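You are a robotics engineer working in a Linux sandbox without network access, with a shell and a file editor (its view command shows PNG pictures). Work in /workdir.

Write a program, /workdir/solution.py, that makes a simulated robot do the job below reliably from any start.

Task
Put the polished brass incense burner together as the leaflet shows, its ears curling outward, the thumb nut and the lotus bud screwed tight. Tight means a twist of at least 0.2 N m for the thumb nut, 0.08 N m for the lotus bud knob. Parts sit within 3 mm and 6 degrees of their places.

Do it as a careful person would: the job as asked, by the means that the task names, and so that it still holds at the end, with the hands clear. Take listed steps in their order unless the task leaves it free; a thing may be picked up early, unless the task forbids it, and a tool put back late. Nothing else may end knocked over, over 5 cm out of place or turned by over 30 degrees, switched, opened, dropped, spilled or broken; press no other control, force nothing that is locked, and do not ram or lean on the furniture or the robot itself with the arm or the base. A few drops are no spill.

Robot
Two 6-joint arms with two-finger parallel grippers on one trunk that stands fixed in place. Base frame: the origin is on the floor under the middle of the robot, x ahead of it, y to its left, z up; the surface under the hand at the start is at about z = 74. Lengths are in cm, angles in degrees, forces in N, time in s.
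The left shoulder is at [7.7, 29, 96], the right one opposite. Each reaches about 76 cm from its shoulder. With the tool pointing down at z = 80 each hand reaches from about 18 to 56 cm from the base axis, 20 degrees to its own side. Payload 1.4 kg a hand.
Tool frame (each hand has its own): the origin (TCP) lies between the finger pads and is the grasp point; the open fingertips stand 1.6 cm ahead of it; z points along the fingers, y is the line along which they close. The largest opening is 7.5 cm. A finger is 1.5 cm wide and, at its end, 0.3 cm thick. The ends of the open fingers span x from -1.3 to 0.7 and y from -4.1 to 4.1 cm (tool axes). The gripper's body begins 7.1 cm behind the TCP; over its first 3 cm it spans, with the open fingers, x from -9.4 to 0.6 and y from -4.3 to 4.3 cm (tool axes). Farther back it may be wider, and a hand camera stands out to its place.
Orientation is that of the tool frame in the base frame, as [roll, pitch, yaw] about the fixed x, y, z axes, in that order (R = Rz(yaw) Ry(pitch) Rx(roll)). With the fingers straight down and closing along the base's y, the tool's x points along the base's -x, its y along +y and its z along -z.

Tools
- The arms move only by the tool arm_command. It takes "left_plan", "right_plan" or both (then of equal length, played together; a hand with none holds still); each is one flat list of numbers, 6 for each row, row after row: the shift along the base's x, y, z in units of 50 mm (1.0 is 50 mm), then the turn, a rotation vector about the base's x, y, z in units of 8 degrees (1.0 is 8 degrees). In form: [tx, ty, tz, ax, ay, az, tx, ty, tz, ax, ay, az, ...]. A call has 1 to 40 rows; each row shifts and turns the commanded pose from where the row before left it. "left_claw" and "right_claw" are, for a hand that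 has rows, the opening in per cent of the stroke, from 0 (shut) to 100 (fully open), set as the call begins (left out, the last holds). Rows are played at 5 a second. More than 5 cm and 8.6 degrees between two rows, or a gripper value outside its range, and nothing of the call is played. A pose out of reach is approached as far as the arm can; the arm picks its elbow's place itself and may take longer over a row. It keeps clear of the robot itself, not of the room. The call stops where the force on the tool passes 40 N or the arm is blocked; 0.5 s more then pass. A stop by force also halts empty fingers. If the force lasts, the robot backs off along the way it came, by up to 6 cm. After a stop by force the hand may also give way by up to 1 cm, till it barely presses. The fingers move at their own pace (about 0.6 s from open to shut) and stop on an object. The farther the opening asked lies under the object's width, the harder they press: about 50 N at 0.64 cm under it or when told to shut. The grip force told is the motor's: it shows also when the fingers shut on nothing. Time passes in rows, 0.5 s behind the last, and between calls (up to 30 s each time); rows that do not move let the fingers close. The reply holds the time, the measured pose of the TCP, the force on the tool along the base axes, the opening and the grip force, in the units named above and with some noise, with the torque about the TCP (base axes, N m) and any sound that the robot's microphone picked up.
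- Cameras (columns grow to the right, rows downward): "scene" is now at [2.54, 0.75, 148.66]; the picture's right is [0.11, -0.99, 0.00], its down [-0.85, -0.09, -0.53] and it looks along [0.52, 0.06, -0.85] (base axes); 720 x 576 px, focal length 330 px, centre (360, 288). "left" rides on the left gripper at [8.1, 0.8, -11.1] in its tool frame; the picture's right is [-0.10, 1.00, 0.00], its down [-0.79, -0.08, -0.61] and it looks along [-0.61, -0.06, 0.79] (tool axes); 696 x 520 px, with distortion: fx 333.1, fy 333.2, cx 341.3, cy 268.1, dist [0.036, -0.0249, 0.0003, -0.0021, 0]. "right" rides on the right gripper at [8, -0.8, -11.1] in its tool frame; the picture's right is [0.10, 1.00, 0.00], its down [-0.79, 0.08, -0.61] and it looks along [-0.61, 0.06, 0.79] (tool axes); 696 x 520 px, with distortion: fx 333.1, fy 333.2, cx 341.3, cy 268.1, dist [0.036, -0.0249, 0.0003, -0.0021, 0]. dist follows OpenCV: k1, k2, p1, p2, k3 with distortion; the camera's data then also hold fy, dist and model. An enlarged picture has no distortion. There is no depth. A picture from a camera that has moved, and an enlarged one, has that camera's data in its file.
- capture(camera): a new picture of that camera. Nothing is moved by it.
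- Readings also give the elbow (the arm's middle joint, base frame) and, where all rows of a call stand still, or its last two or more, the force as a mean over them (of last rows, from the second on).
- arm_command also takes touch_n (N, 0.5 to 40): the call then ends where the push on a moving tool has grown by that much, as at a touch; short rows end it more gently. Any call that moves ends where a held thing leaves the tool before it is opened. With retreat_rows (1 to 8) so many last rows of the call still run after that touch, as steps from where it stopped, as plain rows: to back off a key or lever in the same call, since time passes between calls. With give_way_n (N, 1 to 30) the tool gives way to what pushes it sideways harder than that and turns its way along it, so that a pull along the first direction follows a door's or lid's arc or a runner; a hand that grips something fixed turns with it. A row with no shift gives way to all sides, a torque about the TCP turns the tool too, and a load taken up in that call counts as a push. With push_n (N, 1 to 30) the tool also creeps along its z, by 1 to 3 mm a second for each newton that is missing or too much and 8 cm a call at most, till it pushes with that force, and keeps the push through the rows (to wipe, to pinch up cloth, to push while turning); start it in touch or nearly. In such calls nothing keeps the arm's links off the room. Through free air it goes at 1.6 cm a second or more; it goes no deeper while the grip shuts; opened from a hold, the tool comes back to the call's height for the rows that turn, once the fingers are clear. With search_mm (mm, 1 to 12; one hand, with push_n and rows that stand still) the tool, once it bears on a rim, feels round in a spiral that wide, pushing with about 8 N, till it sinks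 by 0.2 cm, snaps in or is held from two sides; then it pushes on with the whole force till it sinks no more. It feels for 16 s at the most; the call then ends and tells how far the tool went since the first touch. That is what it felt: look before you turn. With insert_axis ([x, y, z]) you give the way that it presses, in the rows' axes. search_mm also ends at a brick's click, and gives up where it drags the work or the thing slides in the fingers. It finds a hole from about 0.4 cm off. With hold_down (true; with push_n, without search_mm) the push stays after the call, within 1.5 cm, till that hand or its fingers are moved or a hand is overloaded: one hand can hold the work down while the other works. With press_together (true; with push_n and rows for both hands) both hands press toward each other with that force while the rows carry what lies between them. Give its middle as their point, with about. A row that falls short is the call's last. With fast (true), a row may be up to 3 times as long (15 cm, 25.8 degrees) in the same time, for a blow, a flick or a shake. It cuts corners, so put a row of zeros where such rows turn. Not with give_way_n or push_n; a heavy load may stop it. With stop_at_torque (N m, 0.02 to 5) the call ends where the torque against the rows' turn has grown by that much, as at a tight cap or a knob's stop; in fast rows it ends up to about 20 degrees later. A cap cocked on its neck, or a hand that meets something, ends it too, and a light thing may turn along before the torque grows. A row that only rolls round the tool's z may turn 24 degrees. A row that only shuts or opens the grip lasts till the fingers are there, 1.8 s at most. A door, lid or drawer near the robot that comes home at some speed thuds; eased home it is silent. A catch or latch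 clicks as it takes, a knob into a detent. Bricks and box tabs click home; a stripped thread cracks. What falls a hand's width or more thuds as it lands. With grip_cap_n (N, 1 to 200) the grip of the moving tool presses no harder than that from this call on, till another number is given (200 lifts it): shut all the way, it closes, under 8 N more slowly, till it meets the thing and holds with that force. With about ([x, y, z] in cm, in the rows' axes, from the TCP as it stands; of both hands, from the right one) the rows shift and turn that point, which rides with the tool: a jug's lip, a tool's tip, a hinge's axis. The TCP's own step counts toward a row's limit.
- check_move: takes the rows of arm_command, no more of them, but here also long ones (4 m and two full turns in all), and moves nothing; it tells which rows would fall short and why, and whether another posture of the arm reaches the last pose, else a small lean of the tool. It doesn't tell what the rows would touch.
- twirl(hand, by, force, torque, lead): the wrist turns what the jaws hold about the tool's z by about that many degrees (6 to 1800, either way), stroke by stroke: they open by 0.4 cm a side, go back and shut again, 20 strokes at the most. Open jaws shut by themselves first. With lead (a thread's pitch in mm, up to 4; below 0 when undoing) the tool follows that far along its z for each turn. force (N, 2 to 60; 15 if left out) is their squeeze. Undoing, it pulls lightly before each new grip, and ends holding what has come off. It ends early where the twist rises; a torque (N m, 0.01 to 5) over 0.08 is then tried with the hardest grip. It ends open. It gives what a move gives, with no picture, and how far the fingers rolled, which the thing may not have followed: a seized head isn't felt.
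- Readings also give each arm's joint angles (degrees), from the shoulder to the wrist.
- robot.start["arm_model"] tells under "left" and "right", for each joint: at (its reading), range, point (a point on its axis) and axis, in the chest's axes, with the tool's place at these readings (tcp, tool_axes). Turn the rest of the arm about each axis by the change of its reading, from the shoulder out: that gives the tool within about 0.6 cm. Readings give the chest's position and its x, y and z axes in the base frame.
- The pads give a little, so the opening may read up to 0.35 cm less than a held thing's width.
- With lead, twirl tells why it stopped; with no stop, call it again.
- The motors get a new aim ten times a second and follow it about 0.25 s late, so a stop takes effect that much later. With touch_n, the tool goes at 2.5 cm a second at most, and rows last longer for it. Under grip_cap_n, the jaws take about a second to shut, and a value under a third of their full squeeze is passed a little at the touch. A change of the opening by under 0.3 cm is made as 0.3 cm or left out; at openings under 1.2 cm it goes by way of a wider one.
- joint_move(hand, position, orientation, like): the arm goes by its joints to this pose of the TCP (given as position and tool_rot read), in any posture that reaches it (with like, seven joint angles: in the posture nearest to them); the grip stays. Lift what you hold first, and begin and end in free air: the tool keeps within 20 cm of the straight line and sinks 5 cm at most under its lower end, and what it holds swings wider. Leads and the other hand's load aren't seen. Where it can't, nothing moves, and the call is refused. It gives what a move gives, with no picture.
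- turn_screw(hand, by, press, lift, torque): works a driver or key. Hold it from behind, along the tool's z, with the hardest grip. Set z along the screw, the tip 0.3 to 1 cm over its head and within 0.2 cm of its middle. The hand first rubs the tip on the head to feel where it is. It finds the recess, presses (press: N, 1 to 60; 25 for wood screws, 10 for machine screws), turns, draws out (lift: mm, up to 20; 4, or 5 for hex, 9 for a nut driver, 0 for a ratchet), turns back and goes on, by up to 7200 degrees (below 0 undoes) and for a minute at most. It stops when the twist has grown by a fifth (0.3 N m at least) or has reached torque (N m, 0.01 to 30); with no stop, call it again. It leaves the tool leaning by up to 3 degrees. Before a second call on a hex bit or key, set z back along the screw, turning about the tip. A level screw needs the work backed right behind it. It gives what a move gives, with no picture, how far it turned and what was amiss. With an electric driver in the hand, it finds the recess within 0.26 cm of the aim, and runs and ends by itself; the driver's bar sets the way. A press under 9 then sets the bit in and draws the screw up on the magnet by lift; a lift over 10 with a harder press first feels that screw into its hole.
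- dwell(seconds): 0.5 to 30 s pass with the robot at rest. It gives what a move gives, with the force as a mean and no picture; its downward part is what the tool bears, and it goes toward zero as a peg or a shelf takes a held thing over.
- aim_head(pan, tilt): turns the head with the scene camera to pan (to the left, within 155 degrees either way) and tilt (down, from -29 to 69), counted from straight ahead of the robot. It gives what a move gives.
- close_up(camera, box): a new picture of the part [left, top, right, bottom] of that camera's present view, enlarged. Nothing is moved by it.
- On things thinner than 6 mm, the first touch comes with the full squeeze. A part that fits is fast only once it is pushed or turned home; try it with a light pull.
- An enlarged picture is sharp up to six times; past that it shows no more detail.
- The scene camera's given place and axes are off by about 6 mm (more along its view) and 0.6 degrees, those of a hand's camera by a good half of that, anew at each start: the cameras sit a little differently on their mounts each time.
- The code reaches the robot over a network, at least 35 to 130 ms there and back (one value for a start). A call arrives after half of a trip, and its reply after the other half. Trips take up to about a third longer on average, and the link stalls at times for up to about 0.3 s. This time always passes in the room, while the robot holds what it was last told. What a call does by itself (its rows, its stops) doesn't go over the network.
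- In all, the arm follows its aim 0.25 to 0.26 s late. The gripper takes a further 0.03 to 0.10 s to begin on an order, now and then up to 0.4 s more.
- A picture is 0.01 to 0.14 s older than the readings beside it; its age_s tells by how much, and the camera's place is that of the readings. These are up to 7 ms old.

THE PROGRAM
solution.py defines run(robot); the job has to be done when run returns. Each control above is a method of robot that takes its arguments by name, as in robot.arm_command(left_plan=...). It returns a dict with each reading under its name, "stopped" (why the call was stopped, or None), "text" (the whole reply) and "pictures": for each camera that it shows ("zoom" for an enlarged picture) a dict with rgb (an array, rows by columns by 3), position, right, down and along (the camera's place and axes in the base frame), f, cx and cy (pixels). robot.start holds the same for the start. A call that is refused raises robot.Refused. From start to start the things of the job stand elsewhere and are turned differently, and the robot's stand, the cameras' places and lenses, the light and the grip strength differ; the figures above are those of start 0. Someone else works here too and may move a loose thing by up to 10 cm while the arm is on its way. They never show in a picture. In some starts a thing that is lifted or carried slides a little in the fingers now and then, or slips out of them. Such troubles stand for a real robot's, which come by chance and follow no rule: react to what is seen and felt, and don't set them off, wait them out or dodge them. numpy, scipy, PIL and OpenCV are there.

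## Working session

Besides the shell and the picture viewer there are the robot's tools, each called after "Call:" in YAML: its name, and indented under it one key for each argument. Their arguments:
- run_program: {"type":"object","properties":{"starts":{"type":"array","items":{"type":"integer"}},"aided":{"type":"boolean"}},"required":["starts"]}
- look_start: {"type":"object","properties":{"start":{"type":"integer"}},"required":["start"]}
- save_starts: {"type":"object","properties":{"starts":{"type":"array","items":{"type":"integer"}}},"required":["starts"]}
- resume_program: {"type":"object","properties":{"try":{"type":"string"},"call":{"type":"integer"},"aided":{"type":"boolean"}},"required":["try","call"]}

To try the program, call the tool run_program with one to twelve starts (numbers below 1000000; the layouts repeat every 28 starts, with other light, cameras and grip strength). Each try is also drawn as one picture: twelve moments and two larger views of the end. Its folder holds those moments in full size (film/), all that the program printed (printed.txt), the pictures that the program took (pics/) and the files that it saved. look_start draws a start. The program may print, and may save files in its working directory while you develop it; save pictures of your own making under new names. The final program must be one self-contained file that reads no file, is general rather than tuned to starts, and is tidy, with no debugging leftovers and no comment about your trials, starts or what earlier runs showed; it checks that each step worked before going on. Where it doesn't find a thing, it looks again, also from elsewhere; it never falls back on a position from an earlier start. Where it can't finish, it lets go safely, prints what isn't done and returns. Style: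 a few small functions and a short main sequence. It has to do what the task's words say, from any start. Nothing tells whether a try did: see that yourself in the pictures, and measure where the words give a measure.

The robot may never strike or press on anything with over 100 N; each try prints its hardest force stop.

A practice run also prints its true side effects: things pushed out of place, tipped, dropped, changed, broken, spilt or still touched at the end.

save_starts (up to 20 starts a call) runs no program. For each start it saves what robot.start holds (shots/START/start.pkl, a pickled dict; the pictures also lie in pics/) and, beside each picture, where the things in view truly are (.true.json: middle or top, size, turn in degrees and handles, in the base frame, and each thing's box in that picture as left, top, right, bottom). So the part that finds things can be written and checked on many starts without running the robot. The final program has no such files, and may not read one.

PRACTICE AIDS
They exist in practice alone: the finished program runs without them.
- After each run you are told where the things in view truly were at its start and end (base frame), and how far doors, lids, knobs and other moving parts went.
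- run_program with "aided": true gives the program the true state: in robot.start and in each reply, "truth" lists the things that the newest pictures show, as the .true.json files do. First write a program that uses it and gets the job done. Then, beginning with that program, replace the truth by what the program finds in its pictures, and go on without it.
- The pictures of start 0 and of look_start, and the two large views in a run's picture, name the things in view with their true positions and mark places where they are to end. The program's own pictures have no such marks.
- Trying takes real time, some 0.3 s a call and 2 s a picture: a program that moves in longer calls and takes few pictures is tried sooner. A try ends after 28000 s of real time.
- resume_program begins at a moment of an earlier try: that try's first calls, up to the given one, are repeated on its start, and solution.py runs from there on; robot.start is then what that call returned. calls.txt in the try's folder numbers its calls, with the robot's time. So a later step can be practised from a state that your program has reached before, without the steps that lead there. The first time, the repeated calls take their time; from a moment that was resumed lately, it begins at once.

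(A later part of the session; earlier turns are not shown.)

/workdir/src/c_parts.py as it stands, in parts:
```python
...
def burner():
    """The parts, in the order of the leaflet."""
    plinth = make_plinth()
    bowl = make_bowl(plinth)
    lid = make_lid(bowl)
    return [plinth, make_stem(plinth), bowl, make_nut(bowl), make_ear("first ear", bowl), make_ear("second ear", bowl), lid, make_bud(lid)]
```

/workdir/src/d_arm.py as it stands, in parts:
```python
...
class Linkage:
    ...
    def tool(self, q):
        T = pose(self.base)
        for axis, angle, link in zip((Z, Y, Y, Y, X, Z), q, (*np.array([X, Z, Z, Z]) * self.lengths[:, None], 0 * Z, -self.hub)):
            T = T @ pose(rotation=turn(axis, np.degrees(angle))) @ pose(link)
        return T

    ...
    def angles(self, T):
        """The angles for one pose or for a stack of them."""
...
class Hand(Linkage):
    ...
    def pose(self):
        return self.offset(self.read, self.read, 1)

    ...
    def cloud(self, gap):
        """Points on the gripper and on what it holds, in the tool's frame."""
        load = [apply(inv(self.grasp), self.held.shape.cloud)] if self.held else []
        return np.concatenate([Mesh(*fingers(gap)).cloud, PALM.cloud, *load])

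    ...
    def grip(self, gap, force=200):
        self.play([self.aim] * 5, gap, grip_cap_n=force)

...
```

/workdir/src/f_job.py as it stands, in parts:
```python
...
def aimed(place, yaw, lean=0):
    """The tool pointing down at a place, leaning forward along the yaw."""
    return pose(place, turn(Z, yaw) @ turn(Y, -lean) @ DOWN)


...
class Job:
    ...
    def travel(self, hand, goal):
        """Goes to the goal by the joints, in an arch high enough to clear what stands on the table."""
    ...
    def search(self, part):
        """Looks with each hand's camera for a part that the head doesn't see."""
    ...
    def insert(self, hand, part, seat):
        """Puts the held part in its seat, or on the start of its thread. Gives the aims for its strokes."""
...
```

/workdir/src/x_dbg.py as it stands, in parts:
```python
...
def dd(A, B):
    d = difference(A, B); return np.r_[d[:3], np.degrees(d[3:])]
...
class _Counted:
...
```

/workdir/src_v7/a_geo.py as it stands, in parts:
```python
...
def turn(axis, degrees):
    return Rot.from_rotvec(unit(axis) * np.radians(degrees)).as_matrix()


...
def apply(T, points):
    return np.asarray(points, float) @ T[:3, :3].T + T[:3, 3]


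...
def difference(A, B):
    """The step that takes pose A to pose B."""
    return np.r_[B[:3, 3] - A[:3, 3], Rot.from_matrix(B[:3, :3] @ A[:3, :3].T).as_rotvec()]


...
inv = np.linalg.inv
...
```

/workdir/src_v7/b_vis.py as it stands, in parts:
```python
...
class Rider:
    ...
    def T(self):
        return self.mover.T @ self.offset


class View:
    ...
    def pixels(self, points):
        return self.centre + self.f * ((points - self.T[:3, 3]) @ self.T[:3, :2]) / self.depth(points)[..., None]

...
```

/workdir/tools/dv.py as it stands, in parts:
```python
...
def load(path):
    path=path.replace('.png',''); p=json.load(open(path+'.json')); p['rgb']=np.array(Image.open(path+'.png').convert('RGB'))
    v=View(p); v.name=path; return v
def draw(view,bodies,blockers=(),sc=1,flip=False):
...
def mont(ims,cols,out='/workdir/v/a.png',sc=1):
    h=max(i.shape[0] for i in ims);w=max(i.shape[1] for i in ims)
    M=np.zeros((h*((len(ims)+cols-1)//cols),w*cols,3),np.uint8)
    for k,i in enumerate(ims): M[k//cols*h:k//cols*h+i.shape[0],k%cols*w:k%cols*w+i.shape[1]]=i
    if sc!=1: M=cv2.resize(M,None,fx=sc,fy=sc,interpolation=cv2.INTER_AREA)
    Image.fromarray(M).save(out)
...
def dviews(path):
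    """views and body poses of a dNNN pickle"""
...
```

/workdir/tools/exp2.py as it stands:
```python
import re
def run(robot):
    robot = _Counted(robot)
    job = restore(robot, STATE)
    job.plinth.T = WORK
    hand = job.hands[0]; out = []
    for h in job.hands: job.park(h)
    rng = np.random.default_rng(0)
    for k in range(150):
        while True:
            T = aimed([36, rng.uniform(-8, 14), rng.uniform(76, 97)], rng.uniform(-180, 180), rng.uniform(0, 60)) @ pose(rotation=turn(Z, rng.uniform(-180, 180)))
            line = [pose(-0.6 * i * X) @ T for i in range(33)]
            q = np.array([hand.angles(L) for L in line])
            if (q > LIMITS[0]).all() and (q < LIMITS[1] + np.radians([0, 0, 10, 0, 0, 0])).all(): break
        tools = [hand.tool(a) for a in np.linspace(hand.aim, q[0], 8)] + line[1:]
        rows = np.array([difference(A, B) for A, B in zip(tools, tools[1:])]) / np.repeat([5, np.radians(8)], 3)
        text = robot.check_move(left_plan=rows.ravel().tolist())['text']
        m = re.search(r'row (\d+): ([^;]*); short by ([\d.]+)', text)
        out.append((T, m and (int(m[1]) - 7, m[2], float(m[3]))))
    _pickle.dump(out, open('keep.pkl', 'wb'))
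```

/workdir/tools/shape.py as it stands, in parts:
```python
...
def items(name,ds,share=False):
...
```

```bash
cd /workdir && cat tools/exp4.py tools/exp5.py tools/main_dev.py tools/build.py tools/tear2.py tools/ck.py tools/ed.py tools/summ.sh; ls runs/033_start0 | head -30; grep -n "keep\|check_move" -r tools/exp1.py tools/exp2.py | head
```

```text
def run(robot):
    robot = _Counted(robot)
    job = restore(robot, STATE); _CALLS[0]=284
    for h in job.hands: h.note(robot.start)
    try: job.install(job.parts[4])
    except Trouble as t: dbg('TROUBLE',t)
def run(robot):
    robot = _Counted(robot)
    job = restore(robot, STATE); _CALLS[0]=324
    for h in job.hands:
        h.note(robot.start); h.aim=h.angles(h.read)+h.droop
    ear=job.parts[5]; job.holders.append(Body(Mesh(HOLDER),ear.T)); ear.mesh=ear.shape
    job.survey(); checkpoint(job,'dropped')
    pd=Job.put_down
    def put_down(s,h,g): pd(s,h,g); checkpoint(s,f'down{_CALLS[0]}')
    Job.put_down=put_down
    build(job,ear)
_run = run
def run(robot):
    robot = _Counted(robot)
    if not STATE: return _run(robot)
    job = restore(robot, STATE)
    for part in job.parts:
        if part not in job.built and not build(job, part): break
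    clear_hands(job)
"""build.py final | dev MAIN.py [checkpoint.pkl]"""
import sys,glob,base64
src=''.join(open(f).read() for f in sorted(glob.glob('/workdir/src/[a-w]_*.py')))
if sys.argv[1]=='final':
    src=''.join(l for l in src.splitlines(True) if not l.rstrip().endswith('# dbg'))
else:
    src+=open('/workdir/src/x_dbg.py').read()
    if len(sys.argv)>3:
        import pickle; print('resume at call',pickle.load(open(sys.argv[3],'rb'))['call'])
        src+=f"import base64\nSTATE=_pickle.loads(base64.b64decode({base64.b64encode(open(sys.argv[3],'rb').read())!r}))\n"
    else: src+='STATE=None\n'
    src+=open(sys.argv[2]).read()
compile(src,'solution.py','exec'); open('/workdir/solution.py','w').write(src)
import sys; sys.path.insert(0,'/workdir/tools')
from tplan import *
builtins.dbg=lambda *a,level=1: None
rng=np.random.default_rng(int(sys.argv[1]))
for k in range(int(sys.argv[2])):
    n=rng.integers(12); which=4+rng.integers(2); job=mkjob(n,which); p=job.parts[which]; job.holders.append(Body(Mesh(HOLDER),p.T)); p.mesh=p.shape
    r=rng.choice([1,2,1,2,3,4,*rng.integers(5,131,4)]); 
    for _ in range(50):
        xy=p.T[:2,3]+[rng.uniform(-12,0),rng.uniform(-5,5)]
        T=pose([*xy,74.8])@resting(p.shape,[*p.rests,*p.props][r][1],[rng.uniform(0,360)])[0]
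        if job.obstacles(p).query(apply(T,p.shape.cloud))[0].min()>0.5: break
    p.T=T; print(n,which,'rest',r,p.middle().round(),end=': '); t=time.time(); most=3
    for _ in range(4):
        try: plan=job.plan(p,job.hands,most)
        except Trouble as e: print(e,end=''); break
        print(plan.hand.side,plan.regrips,round(plan.merit,2),'swing' if swings(plan.take,plan.grasp) else 'firm',np.degrees(plan.hand.joints(plan.start@plan.take)).round(),end=' | ')
        if plan.regrips==0: break
        p.T=settled(p,plan.goal); most=plan.regrips-1
    print(f'{time.time()-t:.0f}s')
import sys; sys.path.insert(0,'/workdir/tools')
from tplan import *
import pickle as _pickle
_CALLS=[0]; src=open('/workdir/src/x_dbg.py').read(); exec(src[src.index('def restore'):src.index('_NAMES = ')])
def ck(name): return restore(None,pickle.load(open(f'/workdir/runs/{name}.pkl','rb')))
def sub(f,a,b):
    s=open('/workdir/src/'+f).read(); assert s.count(a)==1,(f,a,s.count(a)); open('/workdir/src/'+f,'w').write(s.replace(a,b))
def between(f,a,b,new):
    s=open('/workdir/src/'+f).read(); i=s.index(a); j=s.index(b,i) if b else len(s); open('/workdir/src/'+f,'w').write(s[:i]+new+s[j:])
# summ.sh RUN : short digest of each start's log
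for d in /workdir/runs/$1_start*; do echo "== $d $(tail -1 $d/printed.txt)"; grep -E 'CHECKPOINT|TROUBLE' $d/log.txt | sed -E 's/^\[([0-9]+) [0-9]+s\] CHECKPOINT ([a-z_]+).*/\2@\1/; s/^\[([0-9]+) [0-9]+s\] TROUBLE (.{0,60}).*/<<\1 \2>>/' | tr '\n' ' '; echo; done
calls.txt
ck_flat.pkl
d001_survey.jpg
d001_survey.pkl
d002_look_first_ear.jpg
d002_look_first_ear.pkl
d003_look_first_ear.jpg
d003_look_first_ear.pkl
d004_survey.jpg
d004_survey.pkl
d005_look_first_ear.jpg
d005_look_first_ear.pkl
d006_look_first_ear.jpg
d006_look_first_ear.pkl
film
film.png
log.txt
pics
printed.txt
solution.py
x1_pinched.jpg
tools/exp2.py:17:        text = robot.check_move(left_plan=rows.ravel().tolist())['text']
tools/exp2.py:20:    _pickle.dump(out, open('keep.pkl', 'wb'))
```

```bash
cd /workdir && cat tools/exp2.py tools/tplan.py tools/dv.py; cp -r src src_v7b
```

```text
import re
def run(robot):
    robot = _Counted(robot)
    job = restore(robot, STATE)
    job.plinth.T = WORK
    hand = job.hands[0]; out = []
    for h in job.hands: job.park(h)
    rng = np.random.default_rng(0)
    for k in range(150):
        while True:
            T = aimed([36, rng.uniform(-8, 14), rng.uniform(76, 97)], rng.uniform(-180, 180), rng.uniform(0, 60)) @ pose(rotation=turn(Z, rng.uniform(-180, 180)))
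            line = [pose(-0.6 * i * X) @ T for i in range(33)]
            q = np.array([hand.angles(L) for L in line])
            if (q > LIMITS[0]).all() and (q < LIMITS[1] + np.radians([0, 0, 10, 0, 0, 0])).all(): break
        tools = [hand.tool(a) for a in np.linspace(hand.aim, q[0], 8)] + line[1:]
        rows = np.array([difference(A, B) for A, B in zip(tools, tools[1:])]) / np.repeat([5, np.radians(8)], 3)
        text = robot.check_move(left_plan=rows.ravel().tolist())['text']
        m = re.search(r'row (\d+): ([^;]*); short by ([\d.]+)', text)
        out.append((T, m and (int(m[1]) - 7, m[2], float(m[3]))))
    _pickle.dump(out, open('keep.pkl', 'wb'))
import sys; sys.path.insert(0,'/workdir/tools')
from dv import *
class R: pass
def mkjob(n,upto):
    r=R(); r.start=pickle.load(open(f'/workdir/shots/{n}/start.pkl','rb')); job=Job(r)
    for p,T in zip(job.parts,pickle.load(open(f'/workdir/cache/parts{n}.pkl','rb'))):
        p.T=T; p.mesh=p.rests[0][0]
    job.spots=[p for p in np.mgrid[26:48:5,-50:51:5,TABLE:TABLE+1].reshape(3,-1).T if (p[0]<37 or p[1]<-38) and -46<p[1]<46]
    job.plinth_miss()
    if upto: job.parts[0].T=WORK; job.built=[job.parts[0]]
    for p in job.parts[1:upto]:
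        if p.mesh is not p.shape: job.holders.append(Body(Mesh(HOLDER),p.T))
        p.T=min(job.seats(p),key=lambda T:norm(difference(T,p.T)[3:])); p.mesh=p.shape; job.built.append(p)
    for h in job.hands:
        h.read=job.lookout(h) if upto else aimed([26,44*np.sign(h.base[1]),98],30*np.sign(h.base[1])); h.aim=h.angles(h.read)
    return job
def chain(job,p):
    for _ in range(5):
        t=time.time()
        try: plan=job.plan(p,job.hands)
        except Trouble as e: print('   ',e); return
        if time.time()-t>3: print(f'    {time.time()-t:.1f}s')
        if plan.regrips==0: return
        p.T=settled(p,plan.goal)
if __name__=='__main__':
  for k in map(int,sys.argv[1].split(',')):
    for n in (map(int,sys.argv[2].split(',')) if len(sys.argv)>2 else range(12)):
        job=mkjob(n,k); p=job.parts[k]; print(n,p.middle().round(),p.T[:3,2].round(1),end=' '); chain(job,p)
import json,pickle,glob,os,sys,time
from PIL import Image
for _f in sorted(glob.glob('/workdir/src/[a-w]_*.py')):
    exec(compile(open(_f).read(),_f,'exec'))
np.set_printoptions(suppress=True,linewidth=200,precision=2)
def readpose(r,s): return pose(r[s+'_position'],Rot.from_euler('xyz',r[s+'_tool_rot'],degrees=True).as_matrix())
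def dd(A,B):
    d=difference(A,B); return np.r_[d[:3],np.degrees(d[3:])]
def load(path):
    path=path.replace('.png',''); p=json.load(open(path+'.json')); p['rgb']=np.array(Image.open(path+'.png').convert('RGB'))
    v=View(p); v.name=path; return v
def draw(view,bodies,blockers=(),sc=1,flip=False):
    im=cv2.resize(view.rgb.astype(np.uint8),None,fx=sc,fy=sc,interpolation=cv2.INTER_CUBIC)
    for b in bodies:
        P,D=visible(view,b,[*bodies,*blockers],500)[:2]
        if len(P)<1: continue
        uv,n,o,s=nearest_edges(view,b,P,D,2.5)
        for p,oo,ss in zip(uv,o,s):
            cv2.circle(im,tuple(np.round(((p+.5)*sc-.5)*16).astype(int)),14,(0,255,255) if abs(oo)<1.5 and ss>.3 else (255,0,255),-1,cv2.LINE_AA,4)
    return np.ascontiguousarray(im[::-1,::-1]) if flip else im
def mont(ims,cols,out='/workdir/v/a.png',sc=1):
    h=max(i.shape[0] for i in ims);w=max(i.shape[1] for i in ims)
    M=np.zeros((h*((len(ims)+cols-1)//cols),w*cols,3),np.uint8)
    for k,i in enumerate(ims): M[k//cols*h:k//cols*h+i.shape[0],k%cols*w:k%cols*w+i.shape[1]]=i
    if sc!=1: M=cv2.resize(M,None,fx=sc,fy=sc,interpolation=cv2.INTER_AREA)
    Image.fromarray(M).save(out)
def at(x,y,z,yaw=0): return pose([x,y,z],turn(Z,yaw))
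import builtins
builtins.dbg=lambda *a,level=1: print(*a)
builtins.dbg_view=lambda *a: None
class _F: pass
def dviews(path):
    """views and body poses of a dNNN pickle"""
    path=glob.glob(path+'*.pkl')[0]; d=pickle.load(open(path,'rb')); run=os.path.dirname(path); out=[]
    js=[(f,json.load(open(f))) for f in sorted(glob.glob(run+'/pics/*zoom.json'))]
    for T,read,f,c,call,fg in d['views']:
        name=min(js,key=lambda j:norm(np.array(j[1]['position'])-read[:3,3])+abs(j[1]['f']-f)+norm(np.array([j[1]['cx'],j[1]['cy']])-.5-c))[0]
        v=load(name[:-5]); v.T=T; out.append(v)
        if fg: v.fingers=Body(Mesh(*fingers(fg[1])),fg[0]); v.gap=fg[1]
    return out,dict(d['bodies'])
```

```bash
cd /workdir && cat > tools/exp6.py <<'E'
import re
def run(robot):
    robot = _Counted(robot)
    job = Job(robot); L, R = job.hands
    for p in job.parts: p.T=None
    for la, lroll in ((45, 0), (65, 0), (65, 90)):
        A = aimed([32, 3, 98], -90, la) @ pose(rotation=turn(Z, lroll))
        job.travel(L, A); L.grip(0.8)
        print('left', la, lroll, np.degrees(L.angles(A)).round(), dd(A, L.read))
        for ra, rroll in ((25, 0), (45, 0), (65, 0), (65, 90), (65, -90)):
            B = aimed([32, 3, 98], 90, ra) @ pose(rotation=turn(Z, rroll))
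            line = [pose([0, -d, 0]) @ B for d in np.arange(20, -0.1, -1)]
            q = np.array([R.angles(T) for T in line])
            tools = [R.tool(a) for a in np.linspace(R.aim, q[0], 8)] + line[1:]
            rows = np.array([difference(a, b) for a, b in zip(tools, tools[1:])]) / np.repeat([5, np.radians(8)], 3)
            text = robot.check_move(right_plan=rows.ravel().tolist())['text']
            m = re.search(r'row (\d+): ([^;]*); short by ([\d.]+)', text)
            print('   right', ra, rroll, np.degrees(q[-1]).round(), m and (27 - int(m[1]), m[2][:60], m[3]))
    robot.capture(camera='scene')
E
python3 tools/build.py dev tools/exp6.py
```

```text
(no output)
```

Call:
run_program:
  starts: [0]

```text
start 0: the program ran to its end; ended at 23 s after 22 calls; force stops 0; side effects: none; picture: runs/041_start0/film.png
truly, at the start (base frame, cm): brass plinth middle [52.0, 9.6, 79.0], turned -109.0 degrees; burner stem middle [35.3, 36.2, 76.4], turned -44.0 degrees; burner bowl middle [54.5, 43.6, 78.1], turned -156.0 degrees; burner ear middle [57.2, -10.1, 78.3], turned 90.0 degrees; burner ear middle [57.2, -19.9, 78.3], turned -90.0 degrees; pierced burner lid middle [42.3, -10.9, 77.6], turned -60.0 degrees; thumb nut middle [50.5, -22.5, 76.3], turned -90.0 degrees; lotus bud knob middle [59.1, -32.1, 75.4], turned 91.0 degrees; long red lacquer board middle [49.3, 33.6, 74.4], turned -86.0 degrees; square red lacquer board middle [51.0, -15.0, 75.3], turned -90.0 degrees
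truly, at the end (base frame, cm): brass plinth middle [52.0, 9.6, 79.0], turned -109.0 degrees; burner stem middle [35.3, 36.2, 76.4], turned -44.0 degrees; burner bowl middle [54.5, 43.6, 78.1], turned -156.0 degrees; burner ear middle [57.2, -10.1, 78.3], turned 90.0 degrees; burner ear middle [57.2, -19.9, 78.3], turned -90.0 degrees; pierced burner lid middle [42.3, -10.9, 77.6], turned -60.0 degrees; thumb nut middle [50.5, -22.5, 76.3], turned -90.0 degrees; lotus bud knob middle [59.1, -32.1, 75.4], turned 91.0 degrees; square red lacquer board middle [51.0, -15.0, 75.3], turned -90.0 degrees; long red lacquer board middle [49.3, 33.6, 74.4], turned -86.0 degrees; incense burner leaflet middle [73.7, 0.9, 87.3], turned -92.0 degrees
left 45 0 [-35.   2.  95.  53.  35.  45.] [-0.02  0.03 -0.19  0.2   0.36  0.15]
   right 25 0 [ 49.  22.  64.  74. -16. -38.] (3, 'the arm would meet the other arm', '0.8')
   right 45 0 [ 43.  10.  87.  49. -31. -37.] None
   right 65 0 [ 37.   3. 108.  17. -46. -29.] None
   right 65 90 [ 31.  12. 106.  15. -51.  54.] None
   right 65 -90 [  40.   -3.  124.    5.  -44. -117.] (21, 'joint 6 at its end (1 is at the shoulder)', '1.7')
left 65 0 [-28.  -4. 112.  26.  53.  39.] [-0.07  0.01  0.06 -0.1  -0.21 -0.25]
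   right 25 0 [ 49.  22.  64.  74. -16. -38.] None
   right 45 0 [ 43.  10.  87.  49. -31. -37.] None
   right 65 0 [ 37.   3. 108.  17. -46. -29.] None
   right 65 90 [ 31.  12. 106.  15. -51.  54.] None
   right 65 -90 [  40.   -3.  124.    5.  -44. -117.] (21, 'joint 6 at its end (1 is at the shoulder)', '1.7')
left 65 90 [-29. -11. 129.  16.  52. 127.] [ 0.13  0.17 -0.55 -0.25 10.2   4.97]
   right 25 0 [ 49.  22.  64.  74. -16. -38.] None
   right 45 0 [ 43.  10.  87.  49. -31. -37.] None
   right 65 0 [ 37.   3. 108.  17. -46. -29.] None
   right 65 90 [ 31.  12. 106.  15. -51.  54.] None
   right 65 -90 [  40.   -3.  124.    5.  -44. -117.] (21, 'joint 6 at its end (1 is at the shoulder)', '1.7')
```

```bash
cd /workdir && grep -v '^      \.' runs/040_start16/log.txt | grep -v sink | cut -c1-210 | sed -n 1,75p
```

```text
[330 12s] burner [ 0.11  0.08  0.07 -0.35  0.11  0.38]
[330 33s] survey 54 [('second', [56.0, -4.0, 78.0, -0.9]), ('lid', [42.0, -1.0, 77.0, 1.0]), ('lotus ', [43.0, -12.0, 76.0, 1.0])]
[330 33s] CHECKPOINT dropped call 330
[330 55s] plan second ear [-1.0, -1.0, -1.0, 1.07] right 1 [ 22  58  51  48 -37 -73] [ 41  64  46  46   0 100] [48. 12. 76.] [-0.3  0.9 -0.3]
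[333 77s] look second ear 0.82 jump [-1.18  0.51 -0.08 -2.46 -1.14 -3.16] part [55.4  -3.99 77.76] [ 0.26 -0.42 -0.87] 
[333 104s] plan second ear [-1.0, 1.07] right 1 [ 21  62  41  56 -35 -74] [39 69 38 51 -5 97] [48. 12. 76.] [-0.3  0.9 -0.3]
[337 123s] grip second ear 0.0 40.4 [ 0.12  0.02  0.2   0.   -0.39  0.09]
[338 124s] no grip 0.0 40.9 [2.2, -0.4, 0.7]
[338 124s] TROUBLE the second ear is not in the fingers
[349 144s] burner [ 0.02 -0.03  0.   -0.   -0.   -0.14]
[349 183s] survey 54 [('second', [56.0, -4.0, 78.0, -0.92]), ('lid', [42.0, -1.0, 77.0, 1.0]), ('lotus ', [43.0, -12.0, 76.0, 1.0])]
[349 193s] plan second ear [-1.0, -1.0, -1.0, 0.52, -1.0, 0.52, -1.0, 0.52] right 1 [ 16  71  30  61 -55 -75] [44 63 47 47  2 83] [44. 13. 76.] [-0.6  0.7 -0.3]
[352 210s] look second ear 0.8 jump [ 0.07 -0.24  0.22 -0.75 -0.53  0.7 ] part [55.92 -3.67 77.54] [ 0.16 -0.37 -0.92] 
[352 220s] plan second ear [-1.0, 0.6, 0.6, 0.6] right 1 [ 16  70  31  59 -55 -73] [44 63 47 47  2 84] [44. 13. 76.] [-0.6  0.7 -0.3]
[356 231s] grip second ear 0.48 52.9 [ 0.05  0.06  0.26 -0.05 -0.06  0.13]
[357 234s] lift 0.48 [-0.01 -0.2   0.59 -0.15  0.02  0.19]
[365 258s] look second ear 0.77 jump [ -0.34   1.28  -0.51  -1.44   1.32 -10.94] part [41.38 15.57 74.22] [-0.5   0.87 -0.  ] 
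[365 258s] CHECKPOINT down365 call 365
[365 259s] plan second ear [0.77, -1.0] left 0 [ -29   72  140 -113  -16   -1] [-72   0 133  -1 -13  88] [27. -3. 83.] [0. 0. 1.]
[369 271s] look second ear 0.7 jump [-0.1  -0.59  0.25  0.07 -0.07 -0.01] part [41.38 15.57 74.21] [-0.7   0.72  0.03] 
[369 272s] plan second ear [0.9] left 0 [-39  63 139 -96 -40  -9] [-70   0 134  -2 -12  88] [27. -3. 83.] [0. 0. 1.]
[371 278s] look second ear 0.73 jump [ 0.16  0.03 -0.18 -1.2   0.1  -0.7 ] part [41.38 15.57 74.23] [-0.7   0.71  0.02] 
[371 279s] plan second ear [0.9] left 0 [-40  62 139 -94 -41  -9] [-72   0 133  -1 -14  88] [27. -3. 83.] [0. 0. 1.]
[373 284s] look second ear 0.73 jump [-0.28  0.13  0.16 -0.05  0.38  0.47] part [41.39 15.58 74.2 ] [-0.7   0.72  0.03] 
[376 290s] grip second ear 2.21 52.6 [-0.25 -0.03  0.07  0.16  0.74  0.07]
[377 293s] lift 2.21 [ 0.1   0.03  0.11 -0.25 -0.04  0.2 ]
[384 316s] REPLY stopped in row 13 (left hand): the held thing left the tool; the commanded pose is now the measured one [('stopped in row 13 (left hand)', 'the held thing left the tool; the commanded pose is n
[384 316s] TROUBLE the left arm was stopped in row 13 (left hand): the held thing left the tool; the commanded pose is now the measured one
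[396 338s] burner [-0.02  0.05  0.    0.   -0.    0.07]
[396 341s] survey 52 [('second', [28.0, 35.0, 75.0, -0.14]), ('lid', [42.0, -1.0, 77.0, 1.0]), ('lotus ', [43.0, -12.0, 76.0, 1.0])]
[396 362s] plan second ear [-1.0, -1.0, 0.97, -1.0] left 1 [ -3  49  94  69 -17  20] [ 26  52  81  72   8 -21] [30. 36. 74.] [0.6 0.8 0. ]
[400 384s] look second ear 0.64 jump [ 0.61 -0.41 -1.65  1.15  1.85 -0.04] part [27.69 35.31 74.57] [ 0.82 -0.48 -0.31] 
[400 409s] plan second ear [-1.0, 1.12] left 1 [  1  47  90  72 -11  11] [ 31  38  95  57   7 -35] [30. 36. 74.] [0.6 0.8 0. ]
[402 428s] look second ear 0.74 jump [ 0.06 -0.07  0.05  1.43 -0.54 -0.45] part [27.7  35.31 74.58] [ 0.82 -0.48 -0.3 ] 
[402 447s] plan second ear [-1.0, 1.12] left 1 [ 2 47 89 73 -9 13] [ 32  38  95  57   8 -34] [30. 36. 74.] [0.6 0.8 0. ]
[404 463s] look second ear 0.66 jump [ 0.05  0.1   0.18 -0.29  0.6   0.11] part [27.7  35.31 74.59] [ 0.84 -0.51 -0.2 ] 
[406 468s] grip second ear 0.0 37.5 [-0.04 -0.02 -0.16 -0.01  0.21 -0.06]
[407 469s] no grip 0.0 37.0 [0.1, 0.0, -0.7]
[407 469s] TROUBLE the second ear is not in the fingers
[418 489s] burner [ 0.02 -0.05  0.    0.   -0.   -0.  ]
[418 491s] survey 52 [('second', [27.0, 35.0, 75.0, -0.09]), ('lid', [42.0, -1.0, 77.0, 1.0]), ('lotus ', [43.0, -12.0, 76.0, 1.0])]
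[418 505s] plan second ear [-1.0, -1.0, 1.12, -1.0] left 1 [ 2 42 98 70 -8 29] [ 27  48  85  71   9 -19] [30. 36. 74.] [0.6 0.8 0. ]
[421 523s] look second ear 0.69 jump [ 0.23 -0.55  0.35  0.84  2.3  -0.15] part [27.42 34.61 75.07] [ 0.82 -0.53 -0.23] 
[421 548s] plan second ear [-1.0, 1.12] left 1 [ 6 45 92 71 -3 21] [ 33  37  99  52   8 -33] [30. 36. 74.] [0.6 0.8 0. ]
[423 566s] look second ear 0.73 jump [ 0.02  0.02  0.23  1.92  0.59 -0.02] part [27.45 34.63 75.14] [ 0.83 -0.52 -0.21] 
[423 593s] plan second ear [-1.0, 1.12] left 1 [ 8 44 93 70  0 24] [ 34  37 100  51  10 -32] [30. 36. 74.] [0.6 0.8 0. ]
[425 611s] look second ear 0.77 jump [-0.11  0.29  0.82  0.73  0.98 -0.16] part [27.45 34.63 75.18] [ 0.86 -0.5  -0.02] 
[429 620s] grip second ear 0.0 41.0 [-0.16 -0.02  0.04 -0.06  0.22  0.1 ]
[430 621s] no grip 0.0 41.1 [-1.1, -0.5, 0.7]
[430 621s] TROUBLE the second ear is not in the fingers
[442 644s] burner [-0.03  0.04  0.    0.    0.   -0.02]
[442 647s] survey 50 [('second', [27.0, 34.0, 75.0, -0.11]), ('lid', [42.0, -1.0, 77.0, 1.0]), ('lotus ', [43.0, -12.0, 76.0, 1.0])]
[442 662s] plan second ear [-1.0, -1.0, 0.76, -1.0] left 1 [  0  41 103  62  -9  20] [24 47 88 66  6 -2] [29. 37. 74.] [0.9 0.5 0. ]
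[445 682s] look second ear 0.66 jump [ 0.3  -0.24 -0.67 -0.43 -1.02  3.26] part [27.36 34.13 74.69] [ 0.93 -0.34 -0.14] 
[445 696s] plan second ear [-1.0, 0.84] left 1 [ -1  41 103  64 -11  22] [ 29  46  89  67  11 -14] [30. 36. 74.] [0.6 0.8 0. ]
[447 711s] look second ear 0.69 jump [-0.2   0.13 -0.02 -0.84  1.08  0.09] part [27.34 34.12 74.56] [ 0.92 -0.35 -0.18] 
[449 717s] grip second ear 0.0 38.7 [-0.1   0.1   0.08  0.05  0.32  0.14]
[450 718s] no grip 0.0 38.4 [-0.1, -0.6, -0.5]
[450 718s] TROUBLE the second ear is not in the fingers
[460 735s] burner [ 0.03 -0.02  0.    0.    0.    0.09]
[460 737s] survey 49 [('second', [27.0, 34.0, 75.0, -0.13]), ('lid', [42.0, -1.0, 77.0, 1.0]), ('lotus ', [43.0, -12.0, 76.0, 1.0])]
[460 751s] plan second ear [-1.0, -1.0, 0.75, -1.0] left 1 [ -1  39 103  63 -11  20] [23 46 89 67  4 -1] [29. 37. 74.] [0.9 0.5 0. ]
[464 772s] look second ear 0.71 jump [ 0.25 -0.3   0.46 -0.09 -0.85  0.05] part [27.16 33.97 75.07] [ 0.94 -0.31 -0.13] 
[464 800s] plan second ear [-1.0, 0.76] left 1 [  0  41 103  63 -11  20] [23 47 89 67  3 -1] [29. 37. 74.] [0.9 0.5 0. ]
[466 819s] look second ear 0.67 jump [-0.39  0.26  0.13 -1.08 -0.24  0.03] part [27.15 33.98 75.03] [ 0.93 -0.33 -0.14] 
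[468 823s] grip second ear 0.77 53.0 [ 0.05  0.03 -0.08  0.19 -0.23 -0.08]
[469 826s] lift 0.77 [ 0.16  0.14 -0.11 -0.21  0.06  0.1 ]
[477 847s] look second ear 0.74 jump [ 0.29 -0.19 -1.05 -0.32  0.11 -3.4 ] part [30.84 39.92 74.25] [ 0.87  0.5  -0.  ] 
[477 847s] CHECKPOINT down477 call 477
[477 848s] plan second ear [0.9, -1.0] left 0 [ 46 112   0 144  32  -4] [-47  -6 138  -5   6 -78] [27. -3. 83.] [0. 0. 1.]
[480 853s] look second ear 0.74 jump [-0.88  0.53  0.1   0.4  -2.18  0.54] part [30.84 39.92 74.25] [ 0.87  0.5  -0.01] 
[480 854s] plan second ear [0.9] left 0 [ 45 112   0 145  32  -7] [-50  -6 136  -2   4 -79] [27. -3. 83.] [0. 0. 1.]
[482 857s] look second ear 0.79 jump [ 0.17 -0.41  0.33  4.78  3.87 -0.19] part [30.83 39.93 74.14] [ 0.86  0.5  -0.01] 
[487 865s] grip second ear 0.0 41.5 [-0.33  0.11  0.65  0.19  1.49  0.16]
[488 866s] no grip 0.0 40.5 [-0.6, -0.3, 10.5]
```

```bash
cd /workdir && ls runs/040_start16/*.pkl | xargs -n1 basename | tr '\n' ' '; cat > tools/t22.py <<'E'
import sys; sys.path.insert(0,'/workdir/tools')
from dv import *
ear=burner()[4]; ims=[]
for n in sys.argv[1:]:
    (v,*_),b=dviews('/workdir/runs/'+n); T=[T for k,T in b.items() if 'ear' in k][0]; ear.T=T
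    uv=v.pixels(ear.cloud()); c=(uv.min(0)+uv.max(0))/2; h=np.ptp(uv,axis=0).max()/2+20
    M=np.array([[225/h,0,225-c[0]*225/h],[0,225/h,225-c[1]*225/h]])
    ims.append(cv2.warpAffine(v.rgb.astype(np.uint8),M,(450,450),flags=cv2.INTER_CUBIC))
    ims.append(cv2.warpAffine(draw(v,[ear],[v.fingers]),M,(450,450),flags=cv2.INTER_CUBIC))
mont(ims,4)
E
export OMP_NUM_THREADS=1; python3 tools/t22.py 040_start16/d005 040_start16/d008 040_start16/d012 040_start16/d016 040_start16/d019 040_start16/d025
```

```text
ck_down365.pkl ck_down477.pkl ck_down536.pkl ck_dropped.pkl d001_survey.pkl d002_look_second_ear.pkl d003_survey.pkl d004_look_second_ear.pkl d005_look_second_ear.pkl d006_look_second_ear.pkl d007_look_second_ear.pkl d008_look_second_ear.pkl d009_survey.pkl d010_look_second_ear.pkl d011_look_second_ear.pkl d012_look_second_ear.pkl d013_survey.pkl d014_look_second_ear.pkl d015_look_second_ear.pkl d016_look_second_ear.pkl d017_survey.pkl d018_look_second_ear.pkl d019_look_second_ear.pkl d020_survey.pkl d021_look_second_ear.pkl d022_look_second_ear.pkl d023_look_second_ear.pkl d024_look_second_ear.pkl d025_look_second_ear.pkl d026_survey.pkl d027_look_second_ear.pkl d028_look_second_ear.pkl d029_survey.pkl d030_look_second_ear.pkl d031_look_second_ear.pkl d032_look_second_ear.pkl d033_look_second_ear.pkl d034_look_second_ear.pkl 
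```

View /workdir/v/a.png

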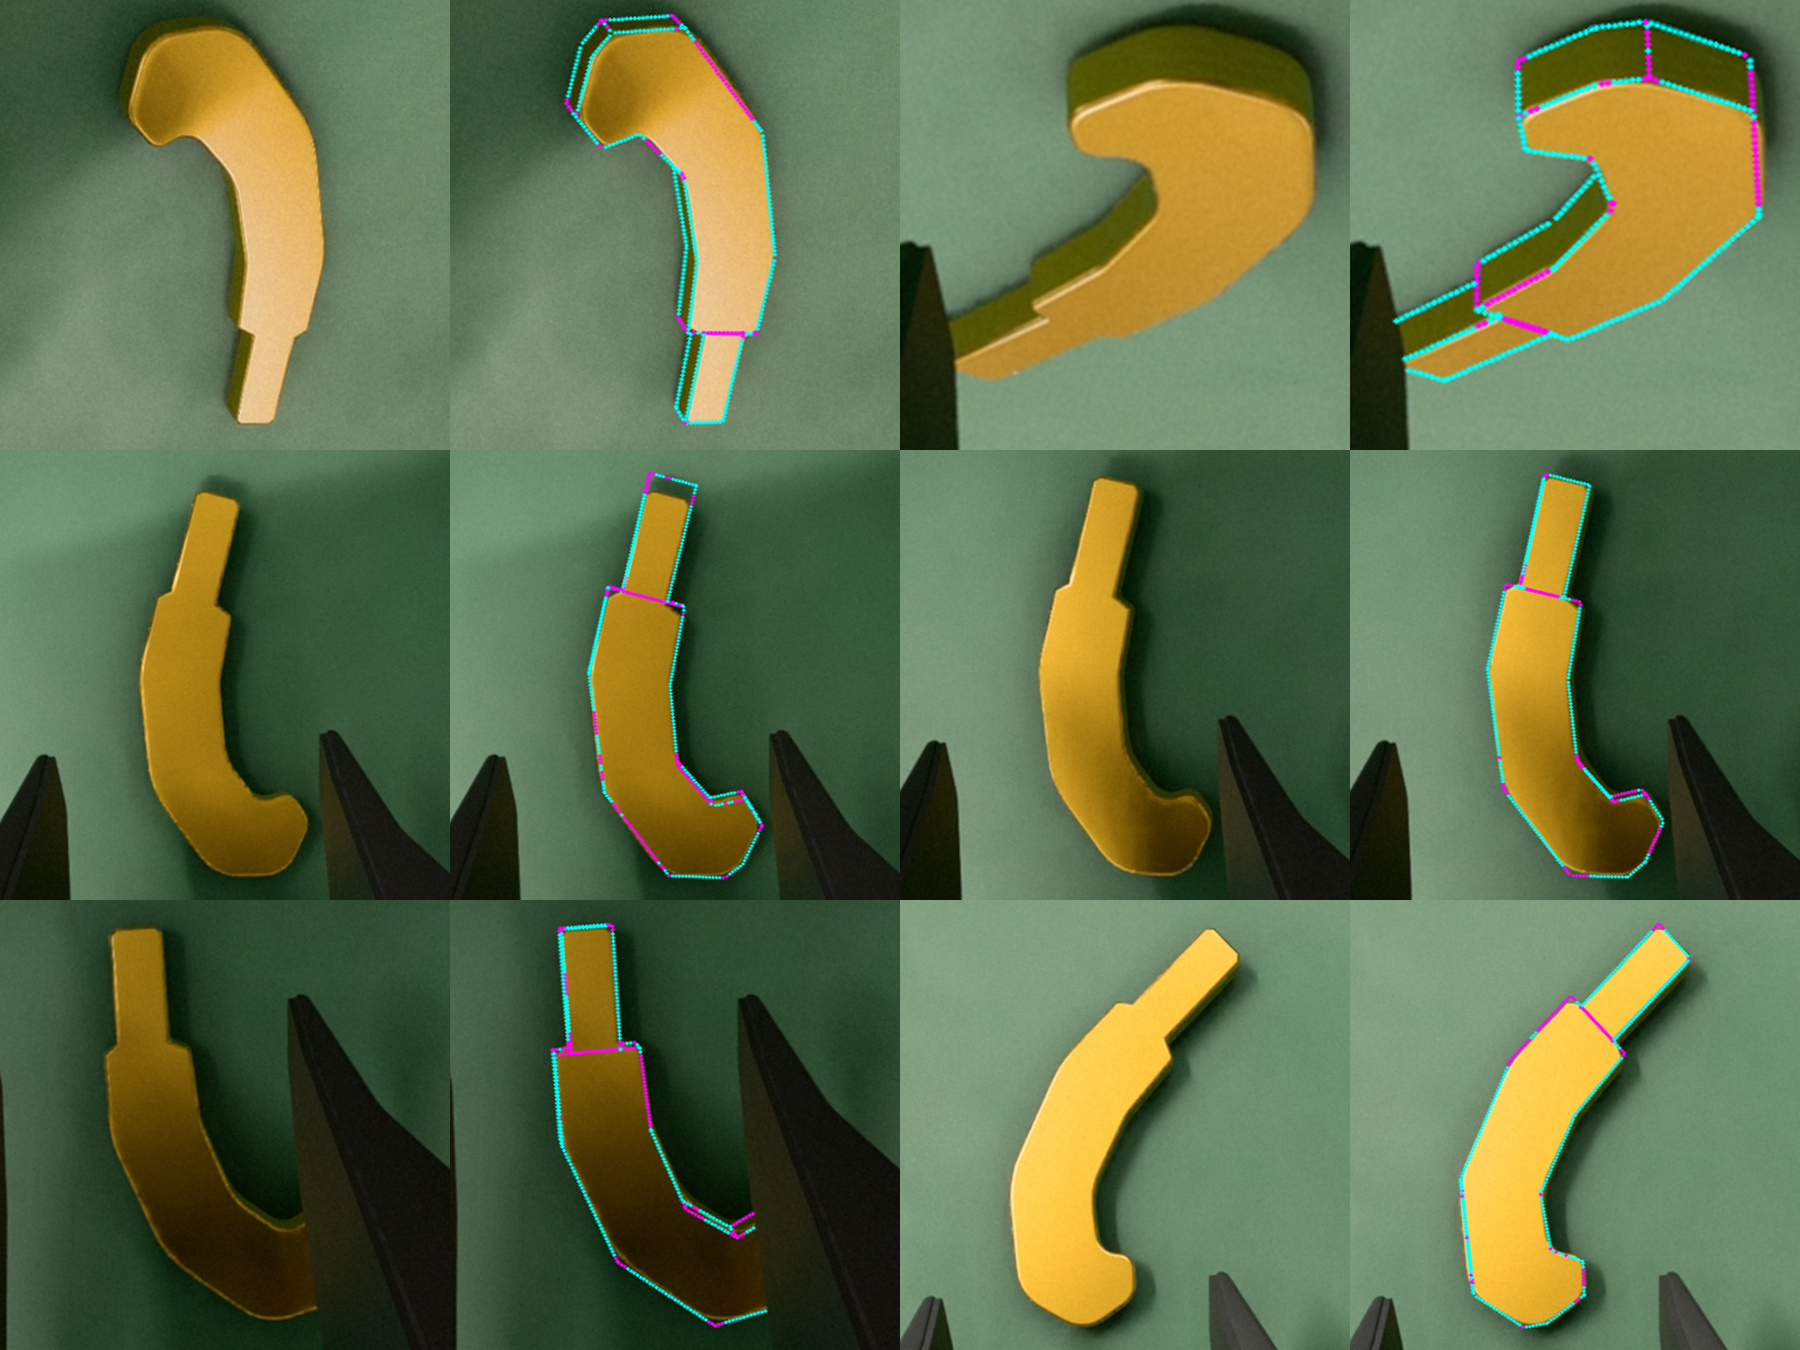

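```bash
cd /workdir && python3 - <<'E'
import json,glob
for f in glob.glob('shots/0/pics/*scene*.true.json'):
    t=json.load(open(f)); t=t if isinstance(t,list) else list(t.values())[0]
    for x in t:
        if 'ear' in x['name']: print(x)
E
cat tools/shape.py; cat > tools/t23.py <<'E'
import sys; sys.path.insert(0,'/workdir/tools')
from dv import *
ear=burner()[4]; ims=[]
for n in sys.argv[1:]:
    (v,*_),b=dviews('/workdir/runs/'+n); T=[T for k,T in b.items() if 'ear' in k][0]; ear.T=T
    y=0.28*np.sign(apply(inv(T),v.T[:3,3])[1])
    s=120; gx,gz=np.meshgrid(np.arange(-1.25,3.75,1/s),np.arange(7.5,-0.5,-1/s))
    uv=v.pixels(apply(T,np.dstack([gx,0*gx+y,gz]))).astype(np.float32)
    im=cv2.remap(v.rgb.astype(np.uint8),uv,None,cv2.INTER_CUBIC)
    for x in np.arange(-1,3.75,.5): cv2.line(im,(int((x+1.25)*s),0),(int((x+1.25)*s),2000),(255,255,255) if x%1==0 else (90,90,90),1)
    for z in np.arange(0,7.5,.5): cv2.line(im,(0,int((7.5-z)*s)),(2000,int((7.5-z)*s)),(255,255,255) if z%1==0 else (90,90,90),1)
    ims.append(im)
mont(ims,3)
E
export OMP_NUM_THREADS=1; python3 tools/t23.py 040_start16/d005 040_start16/d016 040_start16/d025
```

```text
import sys; sys.path.insert(0,'/workdir/tools')
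from dv import *
def shapefit(make,P,sig,items,reaches=(16,10,6,4,3,2.5,2.5),quiet=False):
    """P dict of params; sig dict name->sigma(cm); items [(view,T)]: each object pose is free"""
    names=[k for k in P if sig.get(k,sig['*'])>0]; P=dict(P); P0=dict(P)
    ids=[]; [ids.append(id(T)) for v,T in items if id(T) not in ids]; slot=[ids.index(id(T)) for v,T in items]; uniq=[Body(None,items[slot.index(k)][1].copy()) for k in range(len(ids))]
    bodies=[uniq[k] for k in slot]; first=[T.copy() for v,T in items]
    for reach in reaches:
      for it in range(3):
        M=make(P); dM=[(make({**P,k:P[k]+1e-3}).edges[:,:2]-M.edges[:,:2])/1e-3 for k in names]
        n=len(names); N=n+6*len(uniq); H=np.zeros((N,N)); g=np.zeros(N)
        for i,k in enumerate(names): w=sig.get(k,sig['*'])**-2; H[i,i]=w; g[i]=w*(P0[k]-P[k])
        rep=[]
        for j,((v,_),b) in enumerate(zip(items,bodies)):
            b.mesh=M; s=n+6*slot[j]
            pp=getattr(v,'pr',(1.5,.08)); pr=np.r_[np.ones(3)*pp[0],np.ones(3)*pp[1]]**-2; H[s:s+6,s:s+6]+=np.diag(pr); g[s:s+6]+=pr*difference(b.T,first[j])
            a,c,n1,n2=M.edges.transpose(1,0,2); ray=apply(np.linalg.inv(b.T),v.T[:3,3])-a
            f1,f2=(ray*n1).sum(1)>0,(ray*n2).sum(1)>0; idx=np.nonzero((f1!=f2)|(M.sharp&f1))[0]
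            L=np.linalg.norm(v.pixels(apply(b.T,a[idx]))-v.pixels(apply(b.T,c[idx])),axis=1); tot=np.cumsum(L)
            t=np.arange(1,tot[-1],max(3,tot[-1]/1200)); i=np.searchsorted(tot,t); fr=((tot[i]-t)/L[i])[:,None]; e=idx[i]
            p=c[e]+(a[e]-c[e])*fr; ok=v.unhidden(apply(b.T,p),np.concatenate([apply(b.T,M.faces)]+[apply(o.T,o.mesh.faces) for o in getattr(v,"block",[])])); p,e,fr=p[ok],e[ok],fr[ok]
            uv,nn,off,st=nearest_edges(v,b,p,unit(c[e]-a[e]),reach); X=apply(b.T,p)
            G=np.c_[nn,-((uv-v.centre)*nn).sum(1)/v.f]@v.T[:3,:3].T*(v.f/v.depth(X))[:,None]
            J=np.zeros((len(X),N)); J[:,s:s+6]=np.c_[G,np.cross(X-b.T[:3,3],G)]
            Gl=G@b.T[:3,:3]
            for q,d in enumerate(dM): J[:,q]=((d[e,1]+(d[e,0]-d[e,1])*fr)*Gl).sum(1)
            w=st/(1+(2.5*off/reach)**2)/reach**2
            H+=J.T@(J*w[:,None]); g+=J.T@(w*off); rep.append(np.mean(st*(abs(off)<1.5)))
        st=np.linalg.solve(H,g)
        for i,k in enumerate(names): P[k]+=st[i]
        for j,b in enumerate(uniq): b.T=nudged(b.T,st[n+6*j:n+6*j+6])
    sd=np.sqrt(np.diag(np.linalg.inv(H)))
    if not quiet:
        print('found',np.round(rep,2)); print(', '.join(f'{k}={P[k]:.3f}'+(f'(+-{sd[names.index(k)]:.2f})' if k in names and sd[names.index(k)]>.015 else '') for k in P))
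    for b in bodies: b.mesh=make(P)
    return P,bodies
def prof(P,n): return [(P[f'r{i}'],P[f'z{i}']) for i in range(n)]
def pdict(pr): 
    d={}
    for i,(r,z) in enumerate(pr): d[f'r{i}']=r; d[f'z{i}']=z
    return d

def items(name,ds,share=False):
    parts={p.name:p for p in burner()}; out=[]
    for d in ds:
        vs,b=dviews(d)
        for v in vs:
            v.block=[Body(parts[k].shape,T) for k,T in b.items() if k!=name]+[w.fingers for w in vs]
            out.append((v,b[name] if share else b[name].copy()))
    return outTraceback (most recent call last):
  File "<stdin>", line 4, in <module>
TypeError: 'float' object is not iterable
```

View /workdir/v/a.png

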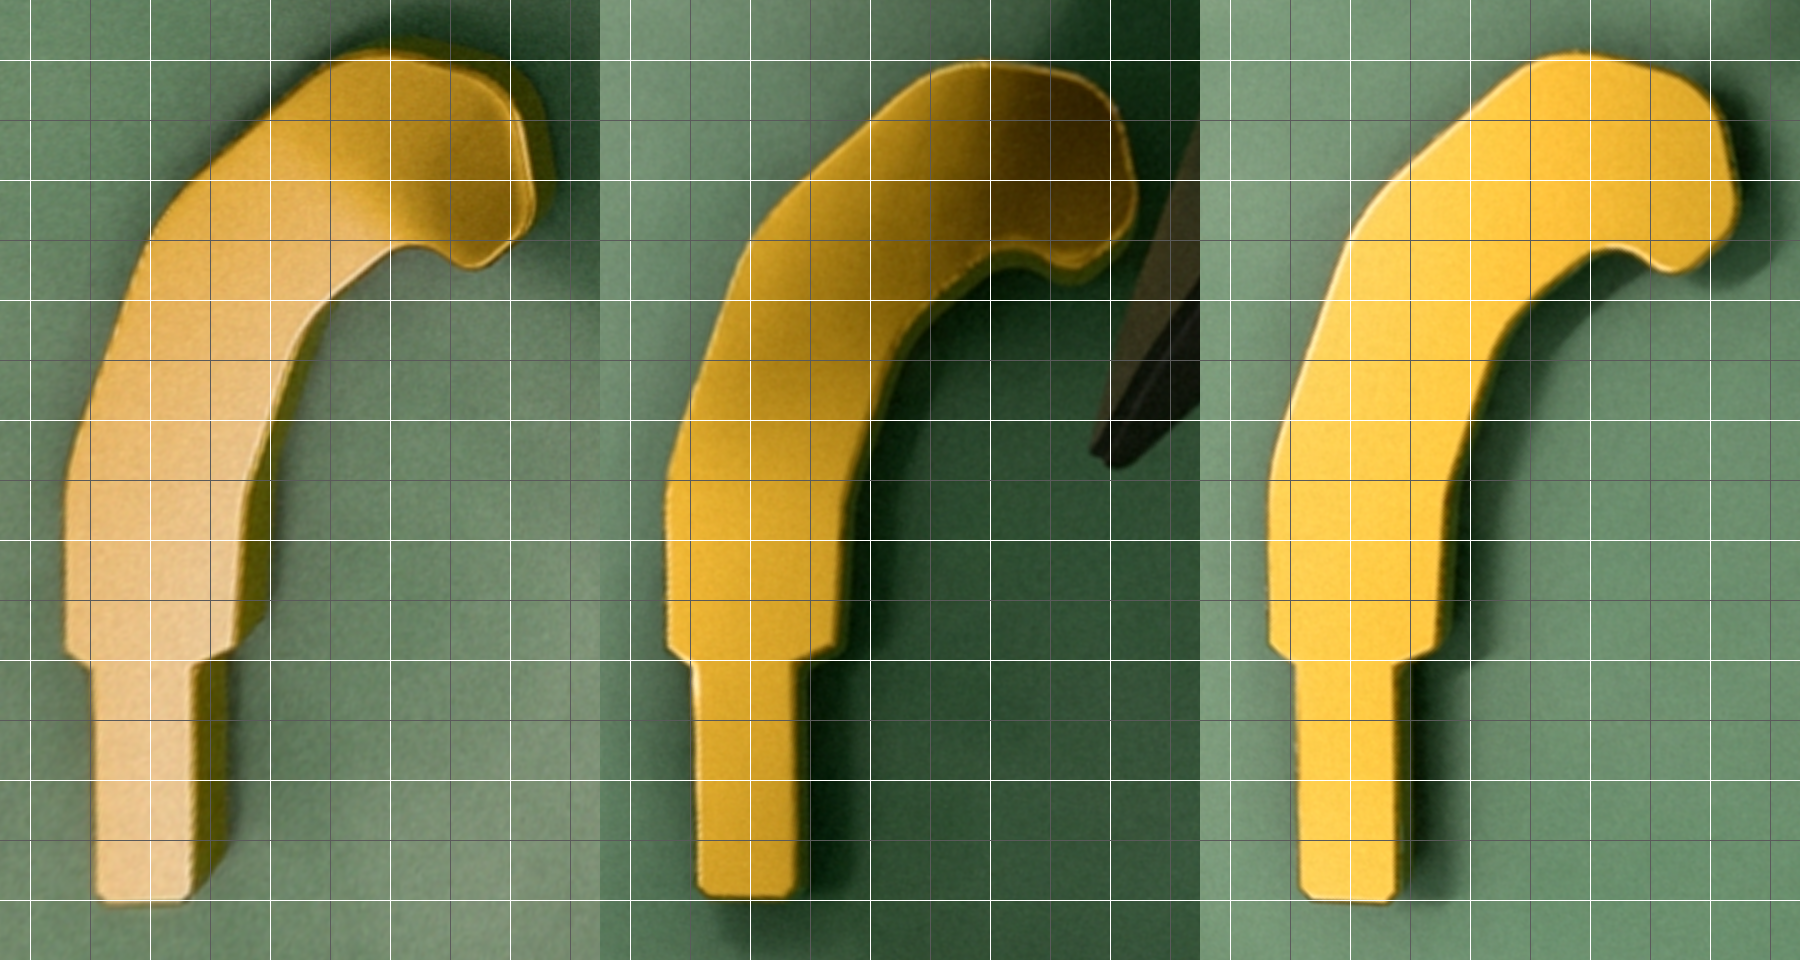

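```bash
cd /workdir && grep -o '{[^{}]*burner ear[^{}]*}' <(python3 -c "import json;print(json.dumps(json.load(open('shots/0/pics/000_scene.true.json'))))") | head -3; ls runs/037_start1[4578]/*observe_*ear*.pkl | head -50 | xargs -n1 echo | sed 's/runs.//; s/_observe.*//' | tr '\n' ' '
```

```text
{"name": "burner ear", "centre": [57.2, -10.1, 78.3], "size": [4.0, 0.6, 7.1], "yaw": 90.0, "tilt": 3, "foot_top_z": [74.7, 81.9], "box": [420, 246, 434, 261]}
{"name": "burner ear", "centre": [57.2, -19.9, 78.3], "size": [4.0, 0.6, 7.1], "yaw": -90.0, "tilt": 3, "foot_top_z": [74.7, 81.9], "box": [455, 250, 475, 264]}
037_start14/d038 037_start14/d039 037_start14/d040 037_start14/d041 037_start14/d044 037_start14/d045 037_start14/d046 037_start14/d047 037_start15/d030 037_start15/d031 037_start15/d032 037_start15/d033 037_start15/d036 037_start15/d037 037_start15/d038 037_start15/d039 037_start17/d033 037_start17/d034 037_start17/d035 037_start17/d036 037_start17/d039 037_start17/d040 037_start17/d041 037_start17/d042 037_start18/d037 037_start18/d038 037_start18/d039 037_start18/d040 037_start18/d043 037_start18/d044 037_start18/d045 037_start18/d046 
```

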